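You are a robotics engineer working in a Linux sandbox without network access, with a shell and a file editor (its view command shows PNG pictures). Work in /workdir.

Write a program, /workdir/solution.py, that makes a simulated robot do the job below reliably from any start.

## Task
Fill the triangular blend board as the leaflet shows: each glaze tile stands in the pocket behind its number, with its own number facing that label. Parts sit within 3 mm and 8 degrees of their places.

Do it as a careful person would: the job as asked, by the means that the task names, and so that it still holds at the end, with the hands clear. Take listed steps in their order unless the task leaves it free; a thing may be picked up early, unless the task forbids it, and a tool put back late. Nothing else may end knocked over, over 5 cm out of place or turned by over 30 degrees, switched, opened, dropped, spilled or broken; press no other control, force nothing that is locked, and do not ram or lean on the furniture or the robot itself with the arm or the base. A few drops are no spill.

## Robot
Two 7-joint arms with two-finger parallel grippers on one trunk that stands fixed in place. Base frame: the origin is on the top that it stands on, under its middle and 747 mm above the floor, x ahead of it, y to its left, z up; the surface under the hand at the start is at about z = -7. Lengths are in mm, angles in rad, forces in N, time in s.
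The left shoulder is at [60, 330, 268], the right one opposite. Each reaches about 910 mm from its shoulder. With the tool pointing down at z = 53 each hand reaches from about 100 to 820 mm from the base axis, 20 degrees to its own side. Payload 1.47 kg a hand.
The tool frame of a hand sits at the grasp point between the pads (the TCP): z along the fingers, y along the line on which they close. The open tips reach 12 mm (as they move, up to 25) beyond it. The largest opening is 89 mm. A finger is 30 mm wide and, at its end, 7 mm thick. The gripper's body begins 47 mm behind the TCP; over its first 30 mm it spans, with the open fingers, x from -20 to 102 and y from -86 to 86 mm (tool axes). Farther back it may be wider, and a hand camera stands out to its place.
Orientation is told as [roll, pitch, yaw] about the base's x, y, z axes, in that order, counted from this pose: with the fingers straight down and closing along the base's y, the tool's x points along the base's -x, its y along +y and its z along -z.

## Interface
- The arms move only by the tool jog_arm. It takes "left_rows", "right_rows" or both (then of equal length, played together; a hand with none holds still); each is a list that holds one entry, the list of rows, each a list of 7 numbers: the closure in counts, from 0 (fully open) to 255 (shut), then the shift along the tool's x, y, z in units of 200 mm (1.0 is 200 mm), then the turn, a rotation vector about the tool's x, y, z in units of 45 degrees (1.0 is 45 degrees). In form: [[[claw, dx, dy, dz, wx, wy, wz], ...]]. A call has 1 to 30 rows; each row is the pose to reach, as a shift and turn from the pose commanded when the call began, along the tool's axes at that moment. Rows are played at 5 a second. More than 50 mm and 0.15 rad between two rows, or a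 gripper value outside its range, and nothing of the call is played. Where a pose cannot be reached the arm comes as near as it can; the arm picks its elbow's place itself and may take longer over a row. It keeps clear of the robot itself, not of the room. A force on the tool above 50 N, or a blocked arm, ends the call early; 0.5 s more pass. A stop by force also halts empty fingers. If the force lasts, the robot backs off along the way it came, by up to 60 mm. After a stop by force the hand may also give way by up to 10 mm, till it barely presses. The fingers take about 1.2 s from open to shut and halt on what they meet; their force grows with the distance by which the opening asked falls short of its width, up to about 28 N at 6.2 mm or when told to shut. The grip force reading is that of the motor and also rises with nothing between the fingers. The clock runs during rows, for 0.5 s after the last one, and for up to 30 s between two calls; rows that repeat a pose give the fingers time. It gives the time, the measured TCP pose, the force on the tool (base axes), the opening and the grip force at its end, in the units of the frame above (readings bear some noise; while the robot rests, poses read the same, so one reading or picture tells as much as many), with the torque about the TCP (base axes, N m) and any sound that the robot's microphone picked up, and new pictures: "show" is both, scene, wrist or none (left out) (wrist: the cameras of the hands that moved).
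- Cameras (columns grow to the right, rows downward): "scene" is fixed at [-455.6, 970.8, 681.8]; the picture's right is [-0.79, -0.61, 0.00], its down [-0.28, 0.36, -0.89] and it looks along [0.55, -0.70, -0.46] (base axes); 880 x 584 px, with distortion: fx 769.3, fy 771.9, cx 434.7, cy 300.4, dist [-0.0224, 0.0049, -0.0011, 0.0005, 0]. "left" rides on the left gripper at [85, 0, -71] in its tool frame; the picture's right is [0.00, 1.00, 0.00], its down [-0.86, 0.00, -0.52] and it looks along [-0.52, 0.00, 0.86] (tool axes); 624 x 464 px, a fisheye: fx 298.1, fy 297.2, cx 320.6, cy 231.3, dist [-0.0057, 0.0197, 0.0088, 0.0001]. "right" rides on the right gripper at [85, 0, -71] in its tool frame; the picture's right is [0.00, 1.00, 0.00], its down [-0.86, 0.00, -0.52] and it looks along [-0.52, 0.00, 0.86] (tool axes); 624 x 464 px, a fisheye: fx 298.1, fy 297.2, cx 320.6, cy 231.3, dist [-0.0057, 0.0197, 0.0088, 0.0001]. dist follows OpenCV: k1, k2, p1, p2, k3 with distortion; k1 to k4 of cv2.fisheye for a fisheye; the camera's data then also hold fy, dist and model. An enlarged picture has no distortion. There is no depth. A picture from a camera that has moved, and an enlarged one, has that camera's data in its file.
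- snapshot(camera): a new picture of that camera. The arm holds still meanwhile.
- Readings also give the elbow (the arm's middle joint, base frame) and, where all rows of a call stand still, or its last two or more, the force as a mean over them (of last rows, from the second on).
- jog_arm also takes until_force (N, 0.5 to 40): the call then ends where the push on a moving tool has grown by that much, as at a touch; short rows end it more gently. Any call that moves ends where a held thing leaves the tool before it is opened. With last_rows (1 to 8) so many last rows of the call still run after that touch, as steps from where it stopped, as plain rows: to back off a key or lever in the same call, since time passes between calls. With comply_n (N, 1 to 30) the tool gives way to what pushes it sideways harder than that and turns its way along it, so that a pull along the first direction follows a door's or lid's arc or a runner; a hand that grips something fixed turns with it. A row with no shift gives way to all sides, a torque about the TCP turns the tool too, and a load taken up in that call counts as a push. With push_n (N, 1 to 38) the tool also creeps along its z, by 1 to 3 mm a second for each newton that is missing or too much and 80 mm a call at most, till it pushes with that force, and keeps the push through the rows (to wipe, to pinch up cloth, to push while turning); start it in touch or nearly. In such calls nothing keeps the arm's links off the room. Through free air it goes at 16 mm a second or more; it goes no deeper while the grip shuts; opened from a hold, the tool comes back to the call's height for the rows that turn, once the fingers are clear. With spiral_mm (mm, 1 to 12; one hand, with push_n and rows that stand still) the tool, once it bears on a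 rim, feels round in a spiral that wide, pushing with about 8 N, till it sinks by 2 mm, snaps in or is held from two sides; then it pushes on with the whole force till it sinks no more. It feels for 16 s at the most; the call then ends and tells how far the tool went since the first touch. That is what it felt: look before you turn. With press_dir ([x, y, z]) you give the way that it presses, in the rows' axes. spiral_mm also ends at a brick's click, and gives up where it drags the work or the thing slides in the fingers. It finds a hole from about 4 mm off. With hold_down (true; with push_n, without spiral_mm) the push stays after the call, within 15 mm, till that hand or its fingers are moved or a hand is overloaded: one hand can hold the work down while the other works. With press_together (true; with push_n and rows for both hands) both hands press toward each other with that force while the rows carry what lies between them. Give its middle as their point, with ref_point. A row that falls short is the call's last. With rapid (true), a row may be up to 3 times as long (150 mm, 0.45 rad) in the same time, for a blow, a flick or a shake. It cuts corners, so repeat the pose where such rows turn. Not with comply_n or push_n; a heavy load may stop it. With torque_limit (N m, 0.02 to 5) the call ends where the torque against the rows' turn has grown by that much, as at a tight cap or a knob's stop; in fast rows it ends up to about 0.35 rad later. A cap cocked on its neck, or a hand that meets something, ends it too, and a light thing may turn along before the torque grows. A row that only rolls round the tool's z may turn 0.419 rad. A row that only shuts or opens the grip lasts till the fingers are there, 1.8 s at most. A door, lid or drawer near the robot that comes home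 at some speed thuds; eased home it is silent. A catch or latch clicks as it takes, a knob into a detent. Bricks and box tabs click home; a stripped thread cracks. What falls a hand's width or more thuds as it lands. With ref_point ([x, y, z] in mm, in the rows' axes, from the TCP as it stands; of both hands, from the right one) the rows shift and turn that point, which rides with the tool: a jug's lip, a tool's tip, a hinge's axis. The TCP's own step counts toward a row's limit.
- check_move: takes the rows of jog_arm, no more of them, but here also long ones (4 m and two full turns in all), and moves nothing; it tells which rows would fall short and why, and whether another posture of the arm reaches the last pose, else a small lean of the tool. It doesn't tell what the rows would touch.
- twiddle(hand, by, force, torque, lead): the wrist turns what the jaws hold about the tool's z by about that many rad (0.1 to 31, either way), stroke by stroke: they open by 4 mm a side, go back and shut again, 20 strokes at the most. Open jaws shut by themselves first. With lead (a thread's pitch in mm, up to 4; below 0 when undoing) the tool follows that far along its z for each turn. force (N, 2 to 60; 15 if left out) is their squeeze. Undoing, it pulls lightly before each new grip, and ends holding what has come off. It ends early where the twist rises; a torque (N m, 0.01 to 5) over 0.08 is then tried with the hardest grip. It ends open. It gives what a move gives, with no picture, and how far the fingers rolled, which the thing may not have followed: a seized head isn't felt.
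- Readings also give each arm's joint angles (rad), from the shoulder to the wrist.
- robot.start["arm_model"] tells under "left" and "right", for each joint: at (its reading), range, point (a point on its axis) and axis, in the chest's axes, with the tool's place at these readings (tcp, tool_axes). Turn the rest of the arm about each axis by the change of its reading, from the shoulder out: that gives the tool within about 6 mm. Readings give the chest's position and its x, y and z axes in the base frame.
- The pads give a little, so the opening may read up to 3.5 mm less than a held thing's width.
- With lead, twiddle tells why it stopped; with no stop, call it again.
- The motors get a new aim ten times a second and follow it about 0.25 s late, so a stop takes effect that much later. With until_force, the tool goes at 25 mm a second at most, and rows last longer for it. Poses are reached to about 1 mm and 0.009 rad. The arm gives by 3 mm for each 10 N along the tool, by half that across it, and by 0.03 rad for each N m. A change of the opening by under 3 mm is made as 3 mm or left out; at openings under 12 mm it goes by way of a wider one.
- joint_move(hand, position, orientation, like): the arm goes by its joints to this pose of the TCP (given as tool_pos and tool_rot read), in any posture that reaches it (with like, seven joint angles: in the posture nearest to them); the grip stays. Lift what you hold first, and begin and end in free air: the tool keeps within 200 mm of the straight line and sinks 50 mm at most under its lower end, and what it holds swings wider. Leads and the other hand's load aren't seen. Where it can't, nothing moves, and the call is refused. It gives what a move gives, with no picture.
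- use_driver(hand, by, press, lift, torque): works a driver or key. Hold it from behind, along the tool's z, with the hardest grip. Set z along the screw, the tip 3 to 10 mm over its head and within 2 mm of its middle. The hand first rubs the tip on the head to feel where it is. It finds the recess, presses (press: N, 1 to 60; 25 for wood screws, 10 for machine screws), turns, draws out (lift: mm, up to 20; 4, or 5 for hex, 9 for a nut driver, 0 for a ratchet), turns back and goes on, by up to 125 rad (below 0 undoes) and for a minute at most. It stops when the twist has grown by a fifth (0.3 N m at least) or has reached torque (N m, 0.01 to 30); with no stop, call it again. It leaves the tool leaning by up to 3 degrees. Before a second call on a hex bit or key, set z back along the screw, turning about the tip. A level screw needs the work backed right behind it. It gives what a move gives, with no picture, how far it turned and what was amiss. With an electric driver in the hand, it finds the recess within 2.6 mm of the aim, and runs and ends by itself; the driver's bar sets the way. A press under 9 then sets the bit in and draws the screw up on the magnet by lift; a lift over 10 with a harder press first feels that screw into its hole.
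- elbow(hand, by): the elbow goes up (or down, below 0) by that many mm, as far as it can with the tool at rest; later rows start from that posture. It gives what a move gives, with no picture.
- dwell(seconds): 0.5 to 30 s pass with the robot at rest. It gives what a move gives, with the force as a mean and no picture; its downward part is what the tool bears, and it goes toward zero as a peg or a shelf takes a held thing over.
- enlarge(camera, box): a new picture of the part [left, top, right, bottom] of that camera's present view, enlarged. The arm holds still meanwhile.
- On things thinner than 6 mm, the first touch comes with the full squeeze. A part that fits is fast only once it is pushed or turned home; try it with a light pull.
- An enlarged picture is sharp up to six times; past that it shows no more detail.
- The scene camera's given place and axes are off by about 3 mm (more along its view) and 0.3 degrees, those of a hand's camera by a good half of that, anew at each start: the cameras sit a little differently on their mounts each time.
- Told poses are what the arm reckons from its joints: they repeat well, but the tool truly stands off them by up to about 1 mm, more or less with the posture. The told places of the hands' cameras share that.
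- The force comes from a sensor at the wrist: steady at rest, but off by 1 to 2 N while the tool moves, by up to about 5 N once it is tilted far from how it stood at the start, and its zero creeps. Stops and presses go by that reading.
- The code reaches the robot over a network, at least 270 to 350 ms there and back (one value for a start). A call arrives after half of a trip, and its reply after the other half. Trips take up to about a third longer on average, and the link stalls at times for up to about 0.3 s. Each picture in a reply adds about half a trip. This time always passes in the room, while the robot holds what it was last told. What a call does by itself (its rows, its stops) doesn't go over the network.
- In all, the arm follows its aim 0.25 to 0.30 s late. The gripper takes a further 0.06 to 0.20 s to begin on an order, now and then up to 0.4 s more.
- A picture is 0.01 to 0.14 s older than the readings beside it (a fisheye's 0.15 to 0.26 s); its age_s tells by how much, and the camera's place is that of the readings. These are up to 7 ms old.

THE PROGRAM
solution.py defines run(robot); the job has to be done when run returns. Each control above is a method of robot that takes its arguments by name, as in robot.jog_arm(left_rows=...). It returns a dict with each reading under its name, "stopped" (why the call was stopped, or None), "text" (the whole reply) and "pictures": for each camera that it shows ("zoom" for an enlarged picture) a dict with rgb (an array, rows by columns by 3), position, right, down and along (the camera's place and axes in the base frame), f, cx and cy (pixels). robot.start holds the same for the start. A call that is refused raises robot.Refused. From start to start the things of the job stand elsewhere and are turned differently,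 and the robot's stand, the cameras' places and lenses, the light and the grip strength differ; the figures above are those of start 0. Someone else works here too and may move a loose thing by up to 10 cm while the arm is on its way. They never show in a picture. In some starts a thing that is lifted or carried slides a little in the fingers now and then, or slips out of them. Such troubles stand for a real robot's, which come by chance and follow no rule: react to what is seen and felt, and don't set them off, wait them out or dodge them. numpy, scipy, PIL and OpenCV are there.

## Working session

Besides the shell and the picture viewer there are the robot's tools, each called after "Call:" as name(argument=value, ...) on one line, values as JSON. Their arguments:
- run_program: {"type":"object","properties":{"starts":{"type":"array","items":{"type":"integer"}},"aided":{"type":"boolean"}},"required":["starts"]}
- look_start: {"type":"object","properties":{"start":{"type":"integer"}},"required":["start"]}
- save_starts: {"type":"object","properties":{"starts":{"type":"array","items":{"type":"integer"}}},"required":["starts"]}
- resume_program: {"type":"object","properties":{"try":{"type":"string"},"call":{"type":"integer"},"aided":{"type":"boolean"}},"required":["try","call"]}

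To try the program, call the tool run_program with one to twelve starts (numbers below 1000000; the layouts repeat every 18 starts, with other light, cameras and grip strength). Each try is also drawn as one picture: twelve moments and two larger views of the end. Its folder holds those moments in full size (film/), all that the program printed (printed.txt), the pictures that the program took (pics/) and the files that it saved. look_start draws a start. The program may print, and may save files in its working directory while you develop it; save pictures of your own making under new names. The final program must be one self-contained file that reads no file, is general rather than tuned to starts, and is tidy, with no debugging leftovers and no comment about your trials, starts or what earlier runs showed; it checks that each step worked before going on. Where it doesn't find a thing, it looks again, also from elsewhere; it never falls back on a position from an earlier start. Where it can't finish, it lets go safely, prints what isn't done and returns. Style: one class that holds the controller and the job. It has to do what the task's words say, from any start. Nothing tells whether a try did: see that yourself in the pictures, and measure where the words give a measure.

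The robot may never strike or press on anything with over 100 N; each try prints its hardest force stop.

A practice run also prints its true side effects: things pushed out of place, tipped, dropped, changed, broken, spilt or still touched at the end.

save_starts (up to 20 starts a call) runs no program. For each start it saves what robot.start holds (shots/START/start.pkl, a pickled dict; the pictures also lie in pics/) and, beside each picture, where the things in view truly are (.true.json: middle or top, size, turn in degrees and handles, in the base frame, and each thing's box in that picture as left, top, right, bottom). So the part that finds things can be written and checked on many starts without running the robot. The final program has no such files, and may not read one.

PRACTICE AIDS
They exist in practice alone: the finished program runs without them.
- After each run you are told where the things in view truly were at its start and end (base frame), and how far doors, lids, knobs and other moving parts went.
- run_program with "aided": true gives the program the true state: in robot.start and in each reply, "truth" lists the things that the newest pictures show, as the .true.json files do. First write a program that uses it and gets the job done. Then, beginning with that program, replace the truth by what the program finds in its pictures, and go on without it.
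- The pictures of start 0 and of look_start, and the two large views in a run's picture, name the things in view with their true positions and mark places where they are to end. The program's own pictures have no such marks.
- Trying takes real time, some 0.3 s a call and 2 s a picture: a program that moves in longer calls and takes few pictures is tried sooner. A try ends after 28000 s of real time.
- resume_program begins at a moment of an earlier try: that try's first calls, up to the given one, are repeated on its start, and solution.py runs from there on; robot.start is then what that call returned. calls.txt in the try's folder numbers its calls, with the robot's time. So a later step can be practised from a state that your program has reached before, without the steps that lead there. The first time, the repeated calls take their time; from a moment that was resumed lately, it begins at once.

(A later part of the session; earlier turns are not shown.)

```bash
cd /workdir && cat src/10_geometry* src/20_arms* src/30_motion*
```

```text
    # ---------------------------------------------------------------- geometry

    @staticmethod
    def pose(x=0.0, y=0.0, z=0.0, yaw=0.0, pitch=0.0, roll=0.0):
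        pose = np.eye(4)
        pose[:3, :3] = Rotation.from_euler("xyz", [roll, pitch, yaw]).as_matrix()
        pose[:3, 3] = x, y, z
        return pose

    @staticmethod
    def apply(pose, points):
        return np.asarray(points, float) @ pose[:3, :3].T + pose[:3, 3]

    @staticmethod
    def yaw_of(pose):
        return np.arctan2(pose[1, 0], pose[0, 0])

    @staticmethod
    def wrap(angle):
        return (angle + np.pi) % (2 * np.pi) - np.pi

    @staticmethod
    def gap(a, b):
        """The distance and the angle between two poses."""
        return np.linalg.norm(a[:3, 3] - b[:3, 3]), Rotation.from_matrix(a[:3, :3].T @ b[:3, :3]).magnitude()

    def alike(self, a, b, distance, angle):
        return np.less(self.gap(a, b), (distance, angle)).all()

    @staticmethod
    def beads(start, end, radius):
        """A capsule as a string of spheres (x, y, z, radius)."""
        count = int(np.linalg.norm(np.subtract(end, start)) / (0.8 * radius)) + 2
        return np.c_[np.linspace(start, end, count), np.full(count, radius)]

    def raised(self, pose, by):
        return self.pose(z=by) @ pose

    # ---------------------------------------------------------------- arm model

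    def build_arm(self, hand):
        """Refers the told arm model to zero joint angles and the base frame."""
        told = self.robot.start["arm_model"][hand]
        chest = np.array(self.robot.start["chest position"])
        axes = np.array(told["axis"])
        arm = Record(points=np.array(told["point"]) + chest, limits=np.array(told["range"]), tool=np.eye(4),
                     axes=axes / np.linalg.norm(axes, axis=1, keepdims=True), side=HANDS[hand])
        arm.tool[:3, :3] = Rotation.from_matrix(np.transpose(told["tool_axes"])).as_matrix()
        arm.tool[:3, 3] = told["tcp"] + chest
        zero = self.link_frames(arm, -np.array([told["at"]]))[0]
        arm.points = np.array([self.apply(frame, point) for frame, point in zip(zero, arm.points)])
        arm.axes = np.einsum("jab,jb->ja", zero[:7, :3, :3], arm.axes)
        arm.tool, arm.shoulder = zero[7] @ arm.tool, arm.points[0]
        strings = [self.beads(*capsule[1:]) for capsule in LINKS]
        arm.owner = np.concatenate([[capsule[0]] * len(string) for capsule, string in zip(LINKS, strings)])
        arm.spheres = np.vstack(strings) * [1, arm.side, 1, 1] + np.r_[arm.shoulder, 0]
        return arm

    @staticmethod
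    def link_frames(arm, angles):
        """How far each link is displaced from the arm's reference posture, for rows of joint angles."""
        frames = np.tile(np.eye(4), (len(angles), 8, 1, 1))
        for j, (point, axis) in enumerate(zip(arm.points, arm.axes)):
            turn = np.tile(np.eye(4), (len(angles), 1, 1))
            turn[:, :3, :3] = Rotation.from_rotvec(angles[:, j, None] * axis).as_matrix()
            turn[:, :3, 3] = point - turn[:, :3, :3] @ point
            frames[:, j + 1] = frames[:, j] @ turn
        return frames

    def postures(self, hand, poses):
        """Elbow-up joint angles for tool poses, and whether each is reached well within the joint ranges."""
        arm, poses = self.arms[hand], np.asarray(poses)
        wrist = poses[:, :3, 3] - 247 * poses[:, :3, 2] - arm.shoulder
        bearing = np.arctan2(wrist[:, 1], wrist[:, 0])
        heading = np.arctan2(-poses[:, 0, 1], poses[:, 1, 1])
        angles = np.tile([0.0, 0.0, 0.0, 2.0, 0.0, 1.1, 0.0], (len(poses), 1))
        angles[:, 0], angles[:, 6] = arm.side * bearing, arm.side * (bearing - heading) - np.pi
        for _ in range(18):
            frames = self.link_frames(arm, angles)
            tool = frames[:, 7] @ arm.tool
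            turn = Rotation.from_matrix(poses[:, :3, :3] @ tool[:, :3, :3].transpose(0, 2, 1)).as_rotvec()
            error = np.c_[(poses[:, :3, 3] - tool[:, :3, 3]) / 300, turn]
            if np.abs(error).max() < 1e-3:
                break
            axes = np.einsum("njab,jb->nja", frames[:, :7, :3, :3], arm.axes)
            points = np.einsum("njab,jb->nja", frames[:, :7, :3, :3], arm.points) + frames[:, :7, :3, 3]
            jacobian = np.concatenate([np.cross(axes, tool[:, None, :3, 3] - points) / 300, axes], axis=2)
            jacobian[:, 2] = 0
            normal = jacobian @ jacobian.transpose(0, 2, 1) + 0.003 * np.eye(7)
            step = np.linalg.solve(normal, jacobian @ error[:, :, None])[:, :, 0]
            angles += step / np.maximum(1, 2 * np.abs(step).max(axis=1, keepdims=True))
        angles[:, 6] = self.wrap(angles[:, 6])
        inside = ((angles > arm.limits[:, 0] + 0.06) & (angles < arm.limits[:, 1] - 0.06)).all(axis=1)
        return angles, inside & (np.abs(error).max(axis=1) < 5e-3) & (angles[:, 3] > 0.6)

    @staticmethod
    def finger_reach(opening):
        """How far the finger tips stand out beyond the tool point."""
        return 25 - 13 * (opening / FULL_OPENING) ** 2

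    def hand_spheres(self, opening):
        """Fingers, knuckles, body and camera as spheres in the tool frame."""
        half, reach = opening / 2, self.finger_reach(opening)
        side = [(x, half + 4, reach - z, 4.5) for x in (-11, 0, 11) for z in (4, 13)]
        side += [(x, half + 6, reach - z, 7) for x in (-8, 8) for z in (24, 36)]
        side += [(0, half + 16, reach - 50, 14), (0, 52 + half / 3, -55, 18), (0, 18, -83, 37), (0, 12, -120, 38)]
        side = np.array(side)
        return np.vstack([side, side * [1, -1, 1, 1], [(85, 0, -77, 21), (62, 0, -100, 13)]])

    def body(self, hand, angles, opening):
        """The spheres of an arm and its hand for rows of joint angles, and the link that owns each."""
        arm = self.arms[hand]
        grip = self.hand_spheres(opening)
        spheres = np.vstack([arm.spheres, np.c_[self.apply(arm.tool, grip[:, :3]), grip[:, 3]]])
        owner = np.r_[arm.owner, [7] * len(grip)]
        frames = self.link_frames(arm, np.atleast_2d(angles))[:, owner]
        centres = np.einsum("nsab,sb->nsa", frames[..., :3, :3], spheres[:, :3]) + frames[..., :3, 3]
        return centres, spheres[:, 3], owner

    @staticmethod
    def sphere_gap(a, a_radii, b, b_radii):
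        square = (a ** 2).sum(-1)[..., None] + (b ** 2).sum(-1)[..., None, :] - 2 * a @ np.swapaxes(b, -1, -2)
        return (np.sqrt(np.maximum(square, 0)) - a_radii[:, None] - b_radii).min(axis=(-1, -2))

    def clearance(self, hand, poses, opening, ignore=None):
        """For tool poses: how far the arm stays from the robot, and how far the hand from the things."""
        angles, reached = self.postures(hand, poses)
        centres, radii, owner = self.body(hand, angles, opening)
        other = self.other(hand)
        (fixed,), fixed_radii, _ = self.body(other, self.parking_angles[other], FULL_OPENING)
        fixed, fixed_radii = np.vstack([fixed, self.trunk[:, :3]]), np.r_[fixed_radii + 20, self.trunk[:, 3]]
        far, near, moving = owner >= 5, owner <= 2, owner >= 2
        robot = np.min([self.sphere_gap(centres[:, far], radii[far], centres[:, near], radii[near] + 11),
                        self.sphere_gap(centres[:, moving], radii[moving], fixed, fixed_radii),
                        80 * (self.arms[hand].limits[6, 1] - np.abs(angles[:, 6]))], axis=0)
        things = (self.distance_to_things(centres[:, far], ignore) - radii[far]).min(axis=1)
        return np.where(reached, robot, -100.0), things

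    @staticmethod
    def other(hand):
        return "left" if hand == "right" else "right"

    def parking_pose(self, hand):
        arm = self.arms[hand]
        bearing = -2.2 * arm.side
        x, y = arm.shoulder[:2] + 450 * np.array([np.cos(bearing), np.sin(bearing)])
        return self.pose(x, y, HIGH_UP, bearing + np.pi) @ TOOL_DOWN

    # ---------------------------------------------------------------- motion

    def tool(self, hand):
        roll, pitch, yaw = self.readings[hand + "_tool_rot"]
        return self.pose(*self.readings[hand + "_tool_pos"], yaw, pitch, roll) @ TOOL_DOWN

    def command(self, control, **arguments):
        """Calls a control that moves an arm and keeps its readings; False if the call is refused or stopped."""
        try:
            self.readings = control(**arguments)
        except self.robot.Refused:
            return False
        return not self.readings["stopped"]

    def rows(self, hand, poses):
        """Tool poses as rows for the hand as it stands."""
        steps = np.linalg.inv(self.tool(hand)) @ np.asarray(poses)
        turns = Rotation.from_matrix(steps[:, :3, :3]).as_rotvec()
        for before, turn in zip(turns, turns[1:]):
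            long_way = turn * (1 - 2 * np.pi / max(np.linalg.norm(turn), 1e-9))
            if np.linalg.norm(long_way - before) < np.linalg.norm(turn - before):
                turn[:] = long_way
        claw = np.full(len(steps), round(255 * (1 - self.opening[hand] / FULL_OPENING)))
        return {hand + "_rows": [np.c_[claw, steps[:, :3, 3] / 200, turns / (np.pi / 4)].tolist()]}

    def line(self, start, goal, step=40.0):
        """Poses on the straight way from start to goal, close enough together to be rows."""
        distance, angle = self.gap(start, goal)
        shares = np.linspace(0, 1, int(max(distance / step, angle / 0.13)) + 2)[1:, None]
        turn = Rotation.from_matrix(start[:3, :3].T @ goal[:3, :3]).as_rotvec()
        poses = np.tile(np.eye(4), (len(shares), 1, 1))
        poses[:, :3, :3] = start[:3, :3] @ Rotation.from_rotvec(shares * turn).as_matrix()
        poses[:, :3, 3] = start[:3, 3] + shares * (goal[:3, 3] - start[:3, 3])
        return list(poses)

    def follow(self, hand, path, step=40.0, **options):
        """Moves the hand through poses; False if the robot stopped it on the way."""
        path = list(path)
        while path:
            poses, last = [], self.tool(hand)
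            while path and len(poses) < 30 and self.gap(self.tool(hand), last)[1] < 2.7:
                last = self.line(last, path[0], step)[0]
                poses.append(last)
                if np.allclose(last, path[0], atol=1e-6):
                    path.pop(0)
            done = self.command(self.robot.jog_arm, **self.rows(hand, poses), **options)
            if not done or self.gap(self.tool(hand), poses[-1])[0] > 15:
                return False
        return True

    def in_reach(self, hand, path):
        """Asks the robot whether the hand can follow the path from where it is."""
        picks = np.unique(np.linspace(0, len(path) - 1, min(len(path), 30)).round().astype(int))
        try:
            return "fall short" not in self.robot.check_move(**self.rows(hand, [path[i] for i in picks]))["text"]
        except self.robot.Refused:
            return False

    def set_opening(self, hand, opening):
        self.opening[hand] = opening
        self.follow(hand, [self.tool(hand)])

    def route(self, hand, start, wrist_angle, goal, height):
        """A path that rises to the height, swings round the shoulder the way the wrist can turn, and sinks."""
        arm = self.arms[hand]
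        ends = []
        for pose, joint in ((start, wrist_angle), (goal, self.postures(hand, [goal])[0][0, 6])):
            wrist = (pose[:3, 3] - 247 * pose[:3, 2] - arm.shoulder)[:2]
            heading = np.arctan2(-pose[0, 1], pose[1, 1])
            twist = arm.side * (np.arctan2(wrist[1], wrist[0]) - heading) - np.pi
            ends.append([*wrist, max(pose[2, 3], height), joint + self.wrap(twist - joint),
                         np.arctan2(pose[2, 0], -pose[2, 2])])
        (a, b), shares = np.array(ends), np.linspace(0, 1, 121)
        radii, bearings = np.hypot([a[0], b[0]], [a[1], b[1]]), np.arctan2([a[1], b[1]], [a[0], b[0]])
        swing = min(1.0, max(abs(b[3] - a[3]), 2 * abs(bearings[1] - bearings[0])) / 1.5)
        across = []
        for share in shares:
            x, y, z, twist, lean = a + share * (b - a)
            middle = swing * min(1.0, 4 * share, 4 - 4 * share)
            radius = max(np.hypot(x, y), radii.min() + middle * max(0.0, 270 - radii.min()))
            bearing = np.arctan2(y, x) if np.ptp(bearings) < 2 else bearings[0] + share * np.diff(bearings)[0]
            lean -= middle * (lean - np.clip(lean, -0.1, 0.3))
            pose = self.pose(0, 0, z, bearing - arm.side * (twist + np.pi), lean) @ TOOL_DOWN
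            wrist = arm.shoulder[:2] + radius * np.array([np.cos(bearing), np.sin(bearing)])
            pose[:2, 3] = wrist + 247 * pose[:2, 2]
            across.append(pose)
        path = self.line(start, across[0])
        for pose, following in zip(across[1:], across[2:]):
            distance, angle = self.gap(path[-1], following)
            if distance > 40 or angle > 0.13:
                path.append(pose)
        return path + [across[-1]] + self.line(across[-1], goal)

    def clear_route(self, hand, goal):
        """A route to the goal that passes the leaflet and that the arm can follow as it stands; or None."""
        spheres = self.hand_spheres(self.opening[hand])
        for height in self.safe_height() + np.array([0, 80, 180]):
            path = self.route(hand, self.tool(hand), self.readings[hand + "_joint angles"][6], goal, height)
            room = [(self.leaflet_distance(self.apply(pose, spheres[:, :3])) - spheres[:, 3]).min() for pose in path]
            if min(room) >= min(12, room[0] - 2, room[-1] - 2) and self.in_reach(hand, path):
                return path
        return None

    def travel(self, hand, goal):
        """Takes the hand over the tiles to the goal, if need be by a detour; False if it does not get there."""
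        path = self.clear_route(hand, goal)
        for detour in (self.home_pose(hand), self.raised(goal, HIGH_UP - goal[2, 3])):
            if path is None:
                self.note("detour", hand, goal[:3, 3])
                self.rise(hand, HIGH_UP)
                if self.tool(hand)[2, 3] > self.safe_height() + 40 and self.swing(hand, detour):
                    path = self.clear_route(hand, goal)
        return path is not None and self.follow(hand, path) and self.gap(self.tool(hand), goal)[0] < 5

    def settle(self, hand, goal):
        """Goes to a goal nearby from a little aside, since the joints stick in very short moves."""
        return self.follow(hand, [self.pose(2.5, 2.5, 2) @ goal] * 2 + [goal], step=20)

    def rise(self, hand, height):
        """Lifts the hand straight up to the height, or as far as the arm lets it. Where the robot itself is in the
        way at once, it goes at a slant, away from the nearer shoulder."""
        start = self.tool(hand)
        if height - start[2, 3] < 3:
            return True
        away = min((start[:2, 3] - arm.shoulder[:2] for arm in self.arms.values()), key=np.linalg.norm)
        for share, aside in ((1, 0), (0.6, 0), (0.3, 0), (0.3, 50), (0.1, 50)):
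            goal = self.pose(*aside * away / np.linalg.norm(away), share * (height - start[2, 3])) @ start
            if self.in_reach(hand, self.line(start, goal)):
                return self.follow(hand, [goal])
        return False

    def raise_elbow(self, hand):
        """Brings the arm back to the elbow-up posture that the plans assume."""
        if abs(self.readings[hand + "_joint angles"][2]) > 0.3:
            self.command(self.robot.elbow, hand=hand, by=200)

    def park(self, hand):
        self.rise(hand, self.safe_height())
        self.travel(hand, self.home_pose(hand))
        if not (self.swing(hand, self.parking_pose(hand)) or self.travel(hand, self.parking_pose(hand))):
            raise RuntimeError(f"the {hand} arm cannot be moved out of the way")

    def use(self, hand):
        """Lets this hand work, with the other one parked."""
        if self.working != hand:
            if self.working:
                self.park(self.working)
            self.working = hand
            self.swing(hand, self.home_pose(hand))

    def safe_height(self):
        """The tool height at which a held tile passes over the tiles on the board."""
        return self.table + (BOARD_HEIGHT + 2 * TILE_HEIGHT) * self.scale + 8

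    def swing(self, hand, goal):
        """Goes by the joints into the elbow-up posture at a goal high above the table."""
        angles, _ = self.postures(hand, [goal])
        orientation = Rotation.from_matrix((goal @ TOOL_DOWN)[:3, :3]).as_euler("xyz")
        return self.command(self.robot.joint_move, hand=hand, position=goal[:3, 3].tolist(),
                            orientation=orientation.tolist(), like=angles[0].tolist())

    def home_pose(self, hand):
        return self.survey_pose(hand, 0.0, 330, HIGH_UP)

    def survey_pose(self, hand, bearing, radius, height):
        arm = self.arms[hand]
        x, y = arm.shoulder[:2] + radius * np.array([np.cos(bearing), arm.side * np.sin(bearing)])
        return self.pose(x, y, height, arm.side * (bearing + np.pi / 2), 0.3) @ TOOL_DOWN
```

```bash
cd /workdir && cat src/70_planning*
```

```text
    # ---------------------------------------------------------------- planning

    def pocket(self, number, board=None):
        """The pose of a tile that stands in its pocket."""
        x, y, _ = self.scale * POCKETS[number - 1]
        return (self.board if board is None else board) @ self.pose(x, y, -self.scale * POCKET_DEPTH)

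    def tile_poses(self, ignore=None):
        loose = [tile.pose for tile in self.loose if tile is not ignore and not tile.lost]
        return loose + [self.pocket(number) for number in self.seated]

    @staticmethod
    def box_distance(points, boxes):
        return np.min([np.linalg.norm(np.maximum(np.abs(points - middle) - half, 0), axis=-1)
                       for middle, half in boxes], axis=0)

    def tile_distance(self, pose, points):
        local = self.apply(np.linalg.inv(pose), points) / self.scale
        return self.scale * self.box_distance(local, [((0, 0, 4), (16, 12, 4)), ((0, 0, 30), (16, 6.5, 30))])

    def distance_to_things(self, points, ignore=None):
        """How far points are from the table, the arms' base plates, the board, the leaflet and the tiles."""
        distance = np.min([points[..., 2] - self.table, self.box_distance(points, BASE_PLATES),
                           np.maximum(self.board_distance(points), points[..., 2] - self.board[2, 3]),
                           self.leaflet_distance(points)], axis=0)
        low = points[..., 2] < self.table + 220
        for pose in self.tile_poses(ignore):
            distance[low] = np.minimum(distance[low], self.tile_distance(pose, points[low]))
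        return distance

    def stands_on_table(self, pose):
        return pose[2, 2] > 0.99 and abs(pose[2, 3] - self.table) < 4

    def grips(self, pose, kind):
        """Grips of one kind on a tile at this pose, leaning in many ways, with the tile's pose in the tool frame."""
        axis, height, short, width, room = kind
        target, width, found = self.apply(pose, (0, 0, height * self.scale)), width * self.scale, []
        floor = self.board[2, 3] if self.board_distance(target) < 10 else max(self.table, self.lowest_point(pose) - 1)
        tips = [(x, side * (width + room + 14) / 2, self.finger_reach(width)) for x in (-15, 15) for side in (-1, 1)]
        for sign, lean in itertools.product((1, -1), 0.15 * np.arange(-7, 8)) if abs(pose[2, axis]) < 0.72 else ():
            closing = sign * pose[:3, axis]
            tool = self.pose(yaw=np.arctan2(-closing[0], closing[1]), roll=np.arcsin(closing[2]))
            tool = tool @ self.pose(pitch=lean) @ TOOL_DOWN
            tool[:3, 3] = target - short * tool[:3, 2]
            too_low = floor + 3 - self.apply(tool, tips)[:, 2].min()
            tool = self.drawn_back(tool, max(0.0, too_low) / np.hypot(*closing[:2]))
            found.append(Record(held=np.linalg.inv(tool) @ pose, width=width, opening=width + room, lean=lean,
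                                name=(GRIPS.index(kind), sign, lean),  #~
                                cost=25 * abs(lean) + sign + 4 * min(GRIPS.index(kind), 3)))
        return found

    @staticmethod
    def drawn_back(tools, by):
        """Tool poses, moved up as steeply as they can be without a finger sweeping through what is between them."""
        way, moved = (0, 0, 1) - tools[..., 2, 1, None] * tools[..., :3, 1], tools.copy()
        moved[..., :3, 3] += by * way / np.linalg.norm(way, axis=-1, keepdims=True)
        return moved

    def margins(self, hand, poses, opening, ignore):
        """For tool poses and the way up from them: how much room is to spare toward the robot and the things."""
        poses = np.asarray(poses)
        above = poses.copy()
        above[:, 2, 3] = self.safe_height()
        robot, things = self.clearance(hand, np.vstack([poses, self.drawn_back(poses, 35), above]), opening, ignore)
        return np.c_[robot - 4, 2 * (things - 3)].reshape(3, -1, 2).min(axis=0)

    def stretch(self, hand, pose):
        """A cost for working far from the hand's own shoulder."""
        return 0.06 * max(0, np.hypot(*(pose[:2, 3] - self.arms[hand].shoulder[:2])) - 430)

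    def holds(self, tile, poses, kinds, least):
        """The pairs of hand and grip that have the least margin with the tile at each of the poses, best first.
        Those that are like one that has failed on this tile are left out."""
        found = []
        for hand, kind in itertools.product(HANDS, kinds):
            failed = [tool for each, tool in tile.failed if each == hand]
            grips = [grip for grip in self.grips(poses[0], kind)
                     if not any(self.alike(pose @ np.linalg.inv(grip.held), tool, 8, 0.2)
                                for pose in poses for tool in failed)]
            if grips:
                tools = [pose @ np.linalg.inv(grip.held) for pose in poses for grip in grips]
                margins = self.margins(hand, tools, grips[0].opening, tile).reshape(len(poses), -1, 2).min(axis=0)
                cost = 2 * (hand != self.working) + sum(self.stretch(hand, pose) for pose in poses)
                found += [(cost + grip.cost - np.minimum(margin, 20).sum() - 6 * min(*margin, 0), hand, grip)
                          for grip, margin in zip(grips, margins) if all(margin > least)]
        return [each[1:] for each in sorted(found, key=lambda each: each[0])]

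    def direct_holds(self, tile, pose, number):
        """The holds that take the tile from this pose into its pocket; tight ones only if the pocket needs them."""
        for least in (3, -1, -8) if self.stands_on_table(pose) else ():
            if any(abs(grip.lean) < 0.8 for _, grip in self.holds(tile, [self.pocket(number)], GRIPS[:1], least)):
                holds = self.holds(tile, [pose, self.pocket(number)], GRIPS[:1], least)
                return [(hand, grip) for hand, grip in holds if abs(grip.lean) < 0.8]
        return []

    def lifting_holds(self, tile, least=-1):
        """The holds that lift the tile at all."""
        return self.holds(tile, [tile.pose], GRIPS[:4] if tile.pose[2, 2] > 0.95 else GRIPS, least)

    def free_spots(self, tile):
        """Places on the table with room for a tile and the fingers, more beside a fallen one; the handiest first."""
        x, y = np.meshgrid(np.arange(150, 511, 20.0), self.board[1, 3] + np.arange(-420, 421, 20.0))
        spots = np.dstack([x, y, np.full_like(x, self.table)]).reshape(-1, 3)
        room = np.minimum(self.board_distance(spots) + 5, self.leaflet_distance(spots) - 30)
        for pose in self.tile_poses(tile):
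            keep_off = 15 if pose[2, 2] > 0.95 else 70
            room = np.minimum(room, np.linalg.norm((spots - self.middle(pose))[:, :2], axis=1) - keep_off)
        room = np.minimum(room, np.linalg.norm((spots - self.middle(tile.pose))[:, :2], axis=1))
        reach = [np.hypot(*(spots - arm.shoulder)[:, :2].T) for arm in self.arms.values()]
        merit = np.minimum(room, 80) - 0.1 * np.abs(np.subtract(reach, 400)).sum(axis=0)
        fit = (room > 45) & (np.min(reach, axis=0) > 210)
        chosen = []
        for spot in spots[fit][np.argsort(-merit[fit])]:
            if all(np.linalg.norm(spot - other) > 80 for other in chosen):
                chosen.append(spot)
        return chosen

    def resting_places(self, hand, tile, grip, attitude):
        """The poses on free spots of the table, in this attitude, in which the hand can leave the tile."""
        if (attitude @ np.linalg.inv(grip.held))[2, 2] > -0.5:
            return []
        yaws = self.yaw_of(self.board) + np.pi / 6 * np.array([0, 1, -1, 2, -2, 3, -3, 4, -4, 5, -5, 6])
        poses = [self.pose(*spot, yaw) @ attitude for spot in self.free_spots(tile) for yaw in yaws]
        margins = self.margins(hand, poses @ np.linalg.inv(grip.held), grip.opening, tile) if poses else []
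        return [pose for pose, margin in zip(poses, margins) if all(margin > (10, 8 if attitude[2, 2] > 0.5 else 0))]

    def lying_attitudes(self, grip):
        """The ways to lay a tile in this grip on a face or an edge, with the fingers just off the table."""
        for tilt, flip in itertools.product((self.pose(roll=ON_FACE), self.pose(pitch=np.pi / 2)), (0, np.pi)):
            pose = tilt @ self.pose(yaw=flip, z=-30)
            pose = self.raised(pose, -self.lowest_point(pose))
            tool = pose @ np.linalg.inv(grip.held)
            tips = self.apply(tool, [(x, 0, self.finger_reach(grip.width)) for x in (-15, 15)])[:, 2].min()
            if abs(tool[2, 1]) < 0.2 and tips > -6:
                yield self.raised(pose, max(0.0, 4 + 45 * abs(tool[2, 1]) - tips))

    def plan_to_stand(self, tile, number, lifts):
        """Hand, grip and places to stand the tile on the table, if possible where it can go on into the pocket."""
        moves, fallback = ((hand, grip, self.resting_places(hand, tile, grip, np.eye(4))) for hand, grip in lifts), None
        for hand, grip, places in itertools.islice((move for move in moves if move[2]), 6):
            fallback = fallback or (hand, grip, places)
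            for index, pose in enumerate(places[:24]):
                if self.direct_holds(tile, pose, number):
                    return hand, grip, places[index:]
        return fallback

    def plan_to_lay(self, tile, lifts):
        """Hand, grip and places to lay a fallen tile where there is room to stand it up."""
        moves = ((hand, grip, self.resting_places(hand, tile, grip, attitude))
                 for hand, grip in lifts for attitude in self.lying_attitudes(grip))
        for hand, grip, places in itertools.islice((move for move in moves if move[2]), 6):
            for index, pose in enumerate(places[:48]):
                if any(self.resting_places(each, tile, next_grip, np.eye(4))
                       for each, next_grip in self.holds(tile, [pose], GRIPS[:2], (14, 0))):
                    return hand, grip, places[index:]
        return None

    def plan(self, tile, number, least=-1):
        """The next move of the tile toward its pocket: hand, grip and resting places (none to go straight in)."""
        for hand, grip in self.direct_holds(tile, tile.pose, number) if tile.number == number else ():
            return hand, grip, []
        lifts = self.lifting_holds(tile, least)
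        return self.plan_to_stand(tile, number, lifts) or self.plan_to_lay(tile, lifts)

    def obstacles(self, tile):
        """The poses of the fewest other tiles that have to go for a hand to get at this one; the nearest first."""
        others, options = self.tile_poses(tile), []
        loose, seated, self.loose, self.seated = self.loose, self.seated, [tile], set()
        lifts = self.lifting_holds(tile)
        self.loose, self.seated = loose, seated
        for _, grip in lifts:
            spheres, tool = self.hand_spheres(grip.opening), tile.pose @ np.linalg.inv(grip.held)
            centres = np.array([self.apply(self.drawn_back(tool, by), spheres[:, :3]) for by in (0, 35)])
            options.append([pose for pose in others if (self.tile_distance(pose, centres) - spheres[:, 3]).min() < 2.5])
        return sorted(min(filter(len, options), key=len, default=[]), key=partial(self.tile_spacing, tile.pose))
```

```bash
cd /workdir && cat src/80_job*
```

```text
    # ---------------------------------------------------------------- keeping track of things

    def survey(self, hand, radius=360, height=270):
        """Wide views of the table all round the hand's shoulder."""
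        self.use(hand)
        views = []
        for bearing in (1.2, 0.75, 0.3, -0.15, -0.65, -1.1):
            if self.travel(hand, self.survey_pose(hand, bearing, radius, height)):
                views.append(self.wide_view(hand))
        return views

    def study_board(self, hand):
        """Close views of the whole board and of its tip from the front, and of its middle from both sides."""
        points = self.apply(self.board, self.label_points(NUMBER_FIELD, [(-0.8, -0.3), (1.2, -0.3), (0.2, 3.3)]))
        whole, tip, middle = (part.reshape(-1, 3) for part in (points, points[:6], points[3:9]))
        views = []
        for side, regions, distance in ((0, [whole, tip], 330), (1.5, [middle], 220), (-1.5, [middle], 220)):
            azimuth = self.yaw_of(self.board) - np.pi / 2 + side
            angles = [(azimuth + turn, elevation, distance + more, aside) for more in (0, 60)
                      for turn in (0, 0.4, -0.4) for elevation in (1.15, 1.3) for aside in (0, 0.5, -0.5)]
            if self.look_at(hand, regions[0], angles):
                views += [self.close_view(hand, region) for region in regions]
        return views

    def views_around(self, middle):
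        """Close views of a part of the table from up to four sides and from above."""
        middle, views = np.r_[middle, self.table + 30], {}
        for hand in sorted(HANDS, key=lambda hand: abs(np.hypot(*(middle - self.arms[hand].shoulder)[:2]) - 330)
                           - 100 * (hand == self.working)):
            self.opening[hand] = FULL_OPENING
            for azimuth, slope in ((1.0, 1.05), (2.4, 1.05), (1.7, 1.4), (-2.4, 1.05), (-1.0, 1.05)):
                angles = [(azimuth + turn, slope + steeper, distance, aside) for aside in (0, 0.5, -0.5, 1, -1)
                          for distance in (250, 320) for turn in (0, 0.4, -0.4) for steeper in (0, 0.16)]
                if azimuth not in views and self.look_at(hand, middle + (50, 50, 0) * STAR, angles):
                    views[azimuth] = self.close_view(hand, middle + (160, 160, 0) * STAR)
            if len(views) > 3:
                break
        return list(views.values())

    def first_look(self):
        """Finds the board, the leaflet and the tiles, and calibrates the cameras on the board."""
        hands = sorted(HANDS, key=lambda hand: abs(self.tool(hand)[1, 3]))
        for hand in hands[::-1]:
            self.rise(hand, HIGH_UP)
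        if not self.swing(hands[1], self.parking_pose(hands[1])):
            self.park(hands[1])
        views = []
        for vantage in ((), (290, 330), (420, 220)):
            views += [view for hand in hands for view in self.survey(hand, *vantage)]
            sightings = self.agreeing((view, self.spot_board(view)) for view in views)
            if len(sightings) > 1:
                break
        else:
            raise RuntimeError("the board was not found")
        self.calibrate(sightings)
        self.leaflet = self.find_leaflet(views)
        closer = [view for hand in hands[::-1] for view in self.study_board(hand)]
        sightings = self.agreeing((view, self.sight_board(view, self.board)) for view in views + closer) or sightings
        self.learn_labels(sightings)
        self.calibrate(sightings)
        for view in views:
            view.pose = view.told @ self.mounts[view.hand]
        for pose, _ in self.standing_tiles(views, *WHOLE_TABLE)[:len(POCKETS)]:
            self.add_tile(self.turned_like(pose, self.board), self.glaze_of(views, pose))
        self.note("calibrated", len(closer), len(sightings), self.board[:3, 3], self.scale, self.table, len(self.loose), _)

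    def add_tile(self, pose, glaze, number=None, lost=False):
        self.loose.append(Record(pose=pose, glaze=glaze, number=number, lost=lost, failed=[], tries=0))
        return self.loose[-1]

    def unseat(self, number):
        self.seated.remove(number)
        return self.add_tile(self.pocket(number), self.glazes[number], number)

    def forget(self, tile):
        self.loose = [each for each in self.loose if each is not tile]

    def turned_like(self, pose, other):
        """The tile's pose, or the same with front and back swapped, whichever is more like the other pose."""
        return pose @ self.pose(yaw=np.pi * (np.trace(pose[:3, :2].T @ other[:3, :2]) < 0))

    def track_board(self, view, screens=()):
        """Follows the board where it has shifted by some millimetres; False if the view does not show it there."""
        seen = self.sight_board(view, self.board, (5, 5, 0.3, 0.002, 0.002, 0.01), screens, least=11)
        if seen is not None:
            self.board = self.pose(*seen[:2, 3], self.board[2, 3], self.yaw_of(seen))
        return seen is not None

    def find_board_again(self):
        """Looks for the board all over the table, in case it was moved."""
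        for hand in [self.working] + [self.other(self.working)] * (self.held is None):
            for view in self.survey(hand):
                seen = self.spot_board(view)
                if seen is not None:
                    self.note("board again", seen[:3, 3])
                    self.board = self.pose(*seen[:2, 3], self.board[2, 3], self.yaw_of(seen))
                    return

    def is_gone(self, views, pose):
        """Whether the views show that there is no tile at this pose."""
        slab = self.apply(pose, self.scale * SLAB_POINTS)
        watching = [view for view in views if self.trust(view, slab).min() > 0.5]
        self.dbg = round(float(self.fit_tile(watching, pose, IN_PLACE, (1.5, 1, 0.6), self.tile_poses())[1]), 2)
        return (len(watching) >= min(2, len(views)) > 0
                and self.fit_tile(watching, pose, IN_PLACE, (1.5, 1, 0.6), self.tile_poses())[1] < 0.5)

    def update_tiles(self, views, middle, half_size):
        """Notes which tiles the views no longer show in their places, and looks for them within a rectangle."""
        if any(self.track_board(view) for view in views):
            for number in [each for each in self.seated if self.is_gone(views, self.pocket(each))]:
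                self.note("UNSEATED", number)
                self.unseat(number).lost = True
        for tile in self.loose:
            tile.lost = tile.lost or self.is_gone(views, tile.pose)
        for tile in self.loose:
            pose = self.stray_tile(views, tile.glaze, middle, half_size) if tile.lost else None
            if pose is None:
                continue
            pose = self.turned_like(pose, self.board)
            if tile.number and self.alike(pose, self.pocket(tile.number), 2.5, 0.08):
                self.seated.add(tile.number)
                self.forget(tile)
            elif self.stands_on_table(pose):
                pose = self.turned_like(self.pose(*pose[:2, 3], self.table, self.yaw_of(pose)), tile.pose)
            tile.pose, tile.number, tile.lost = pose, None, False

    def search(self, tile):
        """Looks for a lost tile round where it last was, then all over the table; forgets it if it is nowhere."""
        self.note("SEARCH", tile.pose[:3, 3])
        self.update_tiles(self.views_around(tile.pose[:2, 3]), tile.pose[:2, 3], (170, 170))
        if tile.lost:
            views = self.survey(self.working) + self.survey(self.other(self.working))
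            for spot in self.glaze_spots([self.mark_glaze(view, tile.glaze) for view in views], *WHOLE_TABLE, 100)[:5]:
                if tile.lost:
                    self.update_tiles(self.views_around(spot[:2]), spot[:2], (130, 130))
        if tile.lost:
            self.forget(tile)
        return not tile.lost

    def likeliest(self, number):
        """The loose tile that was read as this number, else the unread one that its colour speaks for; or None."""
        known = {tile.number: tile for tile in self.loose}
        tiles = [tile for tile in self.loose if tile.number is None and tile.tries < PATIENCE]
        if number in known or not tiles:
            return known.get(number)
        numbers = [number] + [each for each in NUMBERS if each not in (number, *known, *self.seated)]
        costs = np.array([[min(self.colour_gap(tile.glaze, self.glazes[each]), 12) - 100 * (each == number)
                           for tile in tiles] for each in numbers])
        return tiles[linear_sum_assignment(costs)[1][0]]

    def inspect(self, tile, number):
        """Looks closely at a standing tile, from both sides if need be, to place it exactly and to read it."""
        for _ in range(3):
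            holds = self.direct_holds(tile, tile.pose, number) or self.lifting_holds(tile)
            hands = sorted(HANDS, key=lambda hand: not holds or hand != holds[0][0])
            points = self.apply(tile.pose, self.scale * np.array([(-9, -7, 41), (9, -7, 41), (0, -7, 54), (0, -12, 8)]))
            front = self.yaw_of(tile.pose) - np.pi / 2
            angles = [(front + turn, elevation, distance, aside) for aside in (0, 0.5, -0.5, 1, -1, 1.5, -1.5)
                      for distance in (190, 270) for turn in (0.5, -0.5, 0, 0.9, -0.9) for elevation in (0.95, 1.12)]
            hand = next((hand for hand in hands if self.look_at(hand, points, angles, self.tile_poses(tile))), None)
            if hand is None:
                return
            view = self.close_view(hand, self.middle(tile.pose) + 45 * STAR)
            pose, support = self.fit_tile([view], tile.pose, STANDING, screens=self.tile_poses(tile))
            if support < 0.7:
                pose, support = max([(pose, support), *self.standing_tiles([view], tile.pose[:2, 3], (14, 14))],
                                    key=lambda each: each[1])
            if support < 0.55:
                tile.lost = True
                return
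            tile.pose, reading = self.read_face(view, self.pose(*pose[:2, 3], self.table, self.yaw_of(pose)))
            self.note("read", support, reading, self.dbg, "not it" * (reading not in (None, number)))
            if reading and reading not in self.seated:
                colours = [self.glazes[reading], tile.glaze, self.glaze_of([view], pose)]
                self.glazes[reading] = np.median(colours, axis=0)
                tile.number, tile.glaze = reading, self.glazes[reading]
                return
            tile.pose = tile.pose @ self.pose(yaw=np.pi)

    # ---------------------------------------------------------------- handling

    def holding(self):
        """Whether the tile that was taken is still between the fingers."""
        return bool(self.held) and -5 < self.readings[self.working + "_gripper_width"] - self.held.grip.width < 2.5

    def pick(self, hand, tile, grip):
        """Takes the tile and lifts it. False if it had moved, could not be reached or is not in the fingers."""
        self.use(hand)
        self.opening[hand], goal = grip.opening, tile.pose @ np.linalg.inv(grip.held)
        tile.failed.append((hand, goal))
        if not self.travel(hand, self.drawn_back(goal, 48)):
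            return False
        self.raise_elbow(hand)
        if not self.in_reach(hand, self.line(self.tool(hand), goal, 10)):
            return False
        tile.lost = True
        if self.stands_on_table(tile.pose):
            view = self.close_view(hand, self.middle(tile.pose) + 40 * STAR)
            pose, support = self.fit_tile([view], tile.pose, (3, 3, 0.1, 0.002, 0.002, 0.05), screens=self.tile_poses())
            self.note("pregrasp", support, (np.linalg.inv(tile.pose) @ pose)[:3, 3])
            if support < 0.55:
                return False
            goal = pose @ np.linalg.inv(grip.held)
        self.settle(hand, self.drawn_back(goal, 42))
        self.follow(hand, [goal], 10, until_force=5)
        if self.gap(self.tool(hand), goal)[0] < 5:
            self.set_opening(hand, 0)
        self.held = Record(tile=tile, grip=grip, pose=grip.held.copy())
        self.held.pose[::2, 3] += (np.linalg.inv(self.tool(hand)) @ goal)[::2, 3]
        self.note("grasp", self.readings[hand + "_gripper_width"], grip.width, self.readings[hand + "_ft_force"],
                  (np.linalg.inv(self.tool(hand)) @ goal)[:3, 3])  #~
        if not self.holding():
            if self.readings[hand + "_gripper_width"] < 4:
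                self.mirages.append(tile.pose)
            self.let_go(hand)
            return False
        tile.failed.pop()
        return self.rise(hand, self.safe_height()) and self.holding()

    def let_go(self, hand):
        self.set_opening(hand, self.held.grip.opening)
        self.held = None
        self.follow(hand, [self.drawn_back(self.tool(hand), 55)], 20)

    def lower(self, hand, by):
        """Sinks gently until the held tile bears on something."""
        self.follow(hand, [self.raised(self.tool(hand), -by)], max(2, by / 25), until_force=3)

    def put_down(self, hand, places):
        """Leaves the held tile at the first of these poses that can be reached and is free."""
        for pose in places:
            goal = pose @ np.linalg.inv(self.held.pose)
            if self.holding() and self.travel(hand, self.raised(goal, 12)):
                self.lower(hand, 20)
                if self.holding() and self.gap(self.tool(hand), goal)[0] < 10:
                    self.held.tile.pose, self.held.tile.lost = pose, False
                    self.let_go(hand)
                    return

    def aim(self, hand, number):
        """Sees the held tile and its pocket in one picture. Gives the tool pose that puts the one into the other,
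        or None if the board is not there."""
        gripped = self.tool(hand) @ self.held.pose
        view = self.close_view(hand, np.vstack([self.apply(self.pocket(number), self.scale * AROUND_POCKET),
                                                self.apply(gripped, 1.1 * self.scale * TILE_CORNERS)]))
        fits = [self.fit([view], partial(self.tile_edges, on_table=False), gripped @ self.pose(z=-slid),
                         IN_FINGERS, (2.5, 2, 1.2, 0.8, 0.6)) for slid in (0, 4, 8, 12)]
        tile, _ = max([(gripped, 0.6), *fits], key=lambda each: each[1] - 0.01 * self.gap(each[0], gripped)[0])
        slide = self.pose(*(np.linalg.inv(gripped) @ tile)[:3, 3])
        self.note("aim", _, slide[:3, 3])
        return self.pocket(number) @ np.linalg.inv(self.held.pose @ slide) if self.track_board(view, [tile]) else None

    def seat(self, hand, number):
        """Carries the held tile to its pocket and lowers it in; False if it is lost or stays high above the floor."""
        goal, depth = self.pocket(number) @ np.linalg.inv(self.held.pose), POCKET_DEPTH * self.scale
        if not self.travel(hand, self.raised(goal, TILE_HEIGHT * self.scale + 12)):
            return False
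        self.raise_elbow(hand)
        goal = self.aim(hand, number)
        if goal is None:
            self.find_board_again()
            return False
        if not (self.holding() and self.settle(hand, self.raised(goal, depth + 14))):
            return False
        closer = self.aim(hand, number)
        goal = goal if closer is None else closer
        self.settle(hand, self.raised(goal, depth + 7))
        self.lower(hand, depth + 13)
        self.note("down", (np.linalg.inv(goal @ self.held.pose) @ self.tool(hand) @ self.held.pose)[:3, 3])
        if self.holding() and depth / 2 < (self.tool(hand) - goal)[2, 3]:
            self.follow(hand, [self.tool(hand)] * 3, push_n=6, spiral_mm=3, press_dir=(-goal[2, :3]).tolist())
            self.note("spiral", (np.linalg.inv(goal @ self.held.pose) @ self.tool(hand) @ self.held.pose)[:3, 3],
                      self.gap(goal, self.tool(hand))[1], self.readings[hand + "_ft_force"])  #~
        return self.holding() and (self.tool(hand) - goal)[2, 3] < depth + 4

    def leave_seated(self, hand, number):
        """Lets go of the tile in its pocket and checks that it stands there."""
        self.forget(self.held.tile)
        self.seated.add(number)
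        self.let_go(hand)
        pocket = self.pocket(number)
        view = self.close_view(hand, self.apply(pocket, self.scale * np.vstack([AROUND_POCKET, (0, 0, 75)])))
        if not self.track_board(view) or self.is_gone([view], self.pocket(number)):
            self.note("DOUBT", self.dbg)
            self.update_tiles(self.views_around(pocket[:2, 3]), pocket[:2, 3], (100, 100))
        self.note("verify", self.dbg if isinstance(self.dbg, float) else 0, (np.linalg.inv(pocket) @ self.pocket(number))[:3, 3])

    def move(self, tile, number, hand, grip, places):
        """Takes the tile into its pocket, or to one of the places if there are any."""
        self.note("plan", number, tile.number, not places, hand, *grip.name, tile.pose[:3, 3], tile.pose[2, 2], *[p[:3, 3] for p in places[:1]])
        if self.pick(hand, tile, grip) and not places:
            if self.seat(hand, number) or (self.holding() and self.seat(hand, number)):
                self.leave_seated(hand, number)
            elif self.holding():
                tile.failed.append((hand, self.pocket(number) @ np.linalg.inv(grip.held)))
        if self.holding():
            self.put_down(hand, (places or self.resting_places(hand, tile, grip, np.eye(4)))[::5][:3] + [tile.pose])
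        if self.holding():
            raise RuntimeError("there is no way to put a tile down")
        if self.held:
            self.note("DROPPED", self.tool(hand)[:3, 3])
            print("A tile has slipped out of the fingers.")
            tile.pose, self.held = self.tool(hand) @ self.held.pose, None

    # ---------------------------------------------------------------- the job

    def next_tile(self, number):
        """The tile to work on: one that went missing or fell on the board, else the likeliest for the number."""
        urgent = [tile for tile in self.loose
                  if tile.tries < PATIENCE and (tile.lost or self.board_distance(self.middle(tile.pose)) < 0)]
        return max(urgent, key=lambda tile: (tile.lost, tile.pose[2, 2])) if urgent else self.likeliest(number)

    def make_room(self, tile, number):
        """Moves away a tile that keeps the fingers from this one; if there is none, tries a tighter hold."""
        for pose in self.obstacles(tile)[:1]:
            for each in [each for each in self.seated if np.allclose(self.pocket(each), pose)]:
                self.unseat(each)
            tile = next(other for other in self.loose if np.allclose(other.pose, pose))
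            number = tile.number or number
        self.note("ROOM", tile.number, tile.pose[:3, 3])
        lifts = self.lifting_holds(tile, least=-12)
        plan = self.plan_to_stand(tile, number, lifts) or self.plan_to_lay(tile, lifts)
        if plan:
            self.move(tile, number, *plan)

    def step(self, number):
        """Does the next thing that brings the tile with this number nearer to its pocket; False if nothing does."""
        tile = self.next_tile(number)
        if tile is None:
            missing = len(self.loose) + len(self.seated) < len(NUMBERS)
            return missing and self.search(self.add_tile(self.pocket(number), self.glazes[number], lost=True))
        tile.tries += 1
        if tile.tries > PATIENCE:
            return False
        if not tile.lost and not tile.number and self.stands_on_table(tile.pose):
            self.inspect(tile, number)
        if tile.lost:
            self.search(tile)
        elif tile.number in (None, number) or not self.stands_on_table(tile.pose):
            plan = self.plan(tile, number)
            if plan:
                self.move(tile, number, *plan)
            else:
                self.make_room(tile, number)
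        return True

    def fill_board(self):
        """Fills the pockets in the order of their numbers, passing over those for which nothing more can be done."""
        waiting = set(NUMBERS)
        for _ in range(5 * len(NUMBERS)):
            number = min(waiting - self.seated, default=None)
            if number and not self.step(number):
                self.note("NOT DONE", number)
                waiting.remove(number)

    def check_board(self):
        """Looks at the whole board; tiles that no longer stand in their pockets count as loose again."""
        views = self.views_around(self.board[:2, 3])
        if not any(self.track_board(view) for view in views):
            self.find_board_again()
            views = self.views_around(self.board[:2, 3])
        self.update_tiles(views, self.board[:2, 3], (200, 200))

    def clear_hands(self):
        """Sets down whatever is still held and takes the working hand up and away from the things."""
        if self.holding():
            self.lower(self.working, self.tool(self.working)[2, 3] - self.table)
            self.let_go(self.working)
        if self.working:
            self.rise(self.working, self.safe_height() + 60)

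    def run(self):
        try:
            self.first_look()
            for _ in range(3):
                self.fill_board()
                self.check_board()
                if self.seated.issuperset(NUMBERS):
                    break
                self.mirages = []
                for tile in self.loose:
                    tile.tries, tile.failed = PATIENCE // 2, []
        except (RuntimeError, self.robot.Refused) as reason:
            print("Stopped early:", reason)
        finally:
            self.clear_hands()
        missing = [number for number in NUMBERS if number not in self.seated]
        print(f"Not done: tiles {missing} are not in their pockets." if missing else "All tiles are in their pockets.")
```

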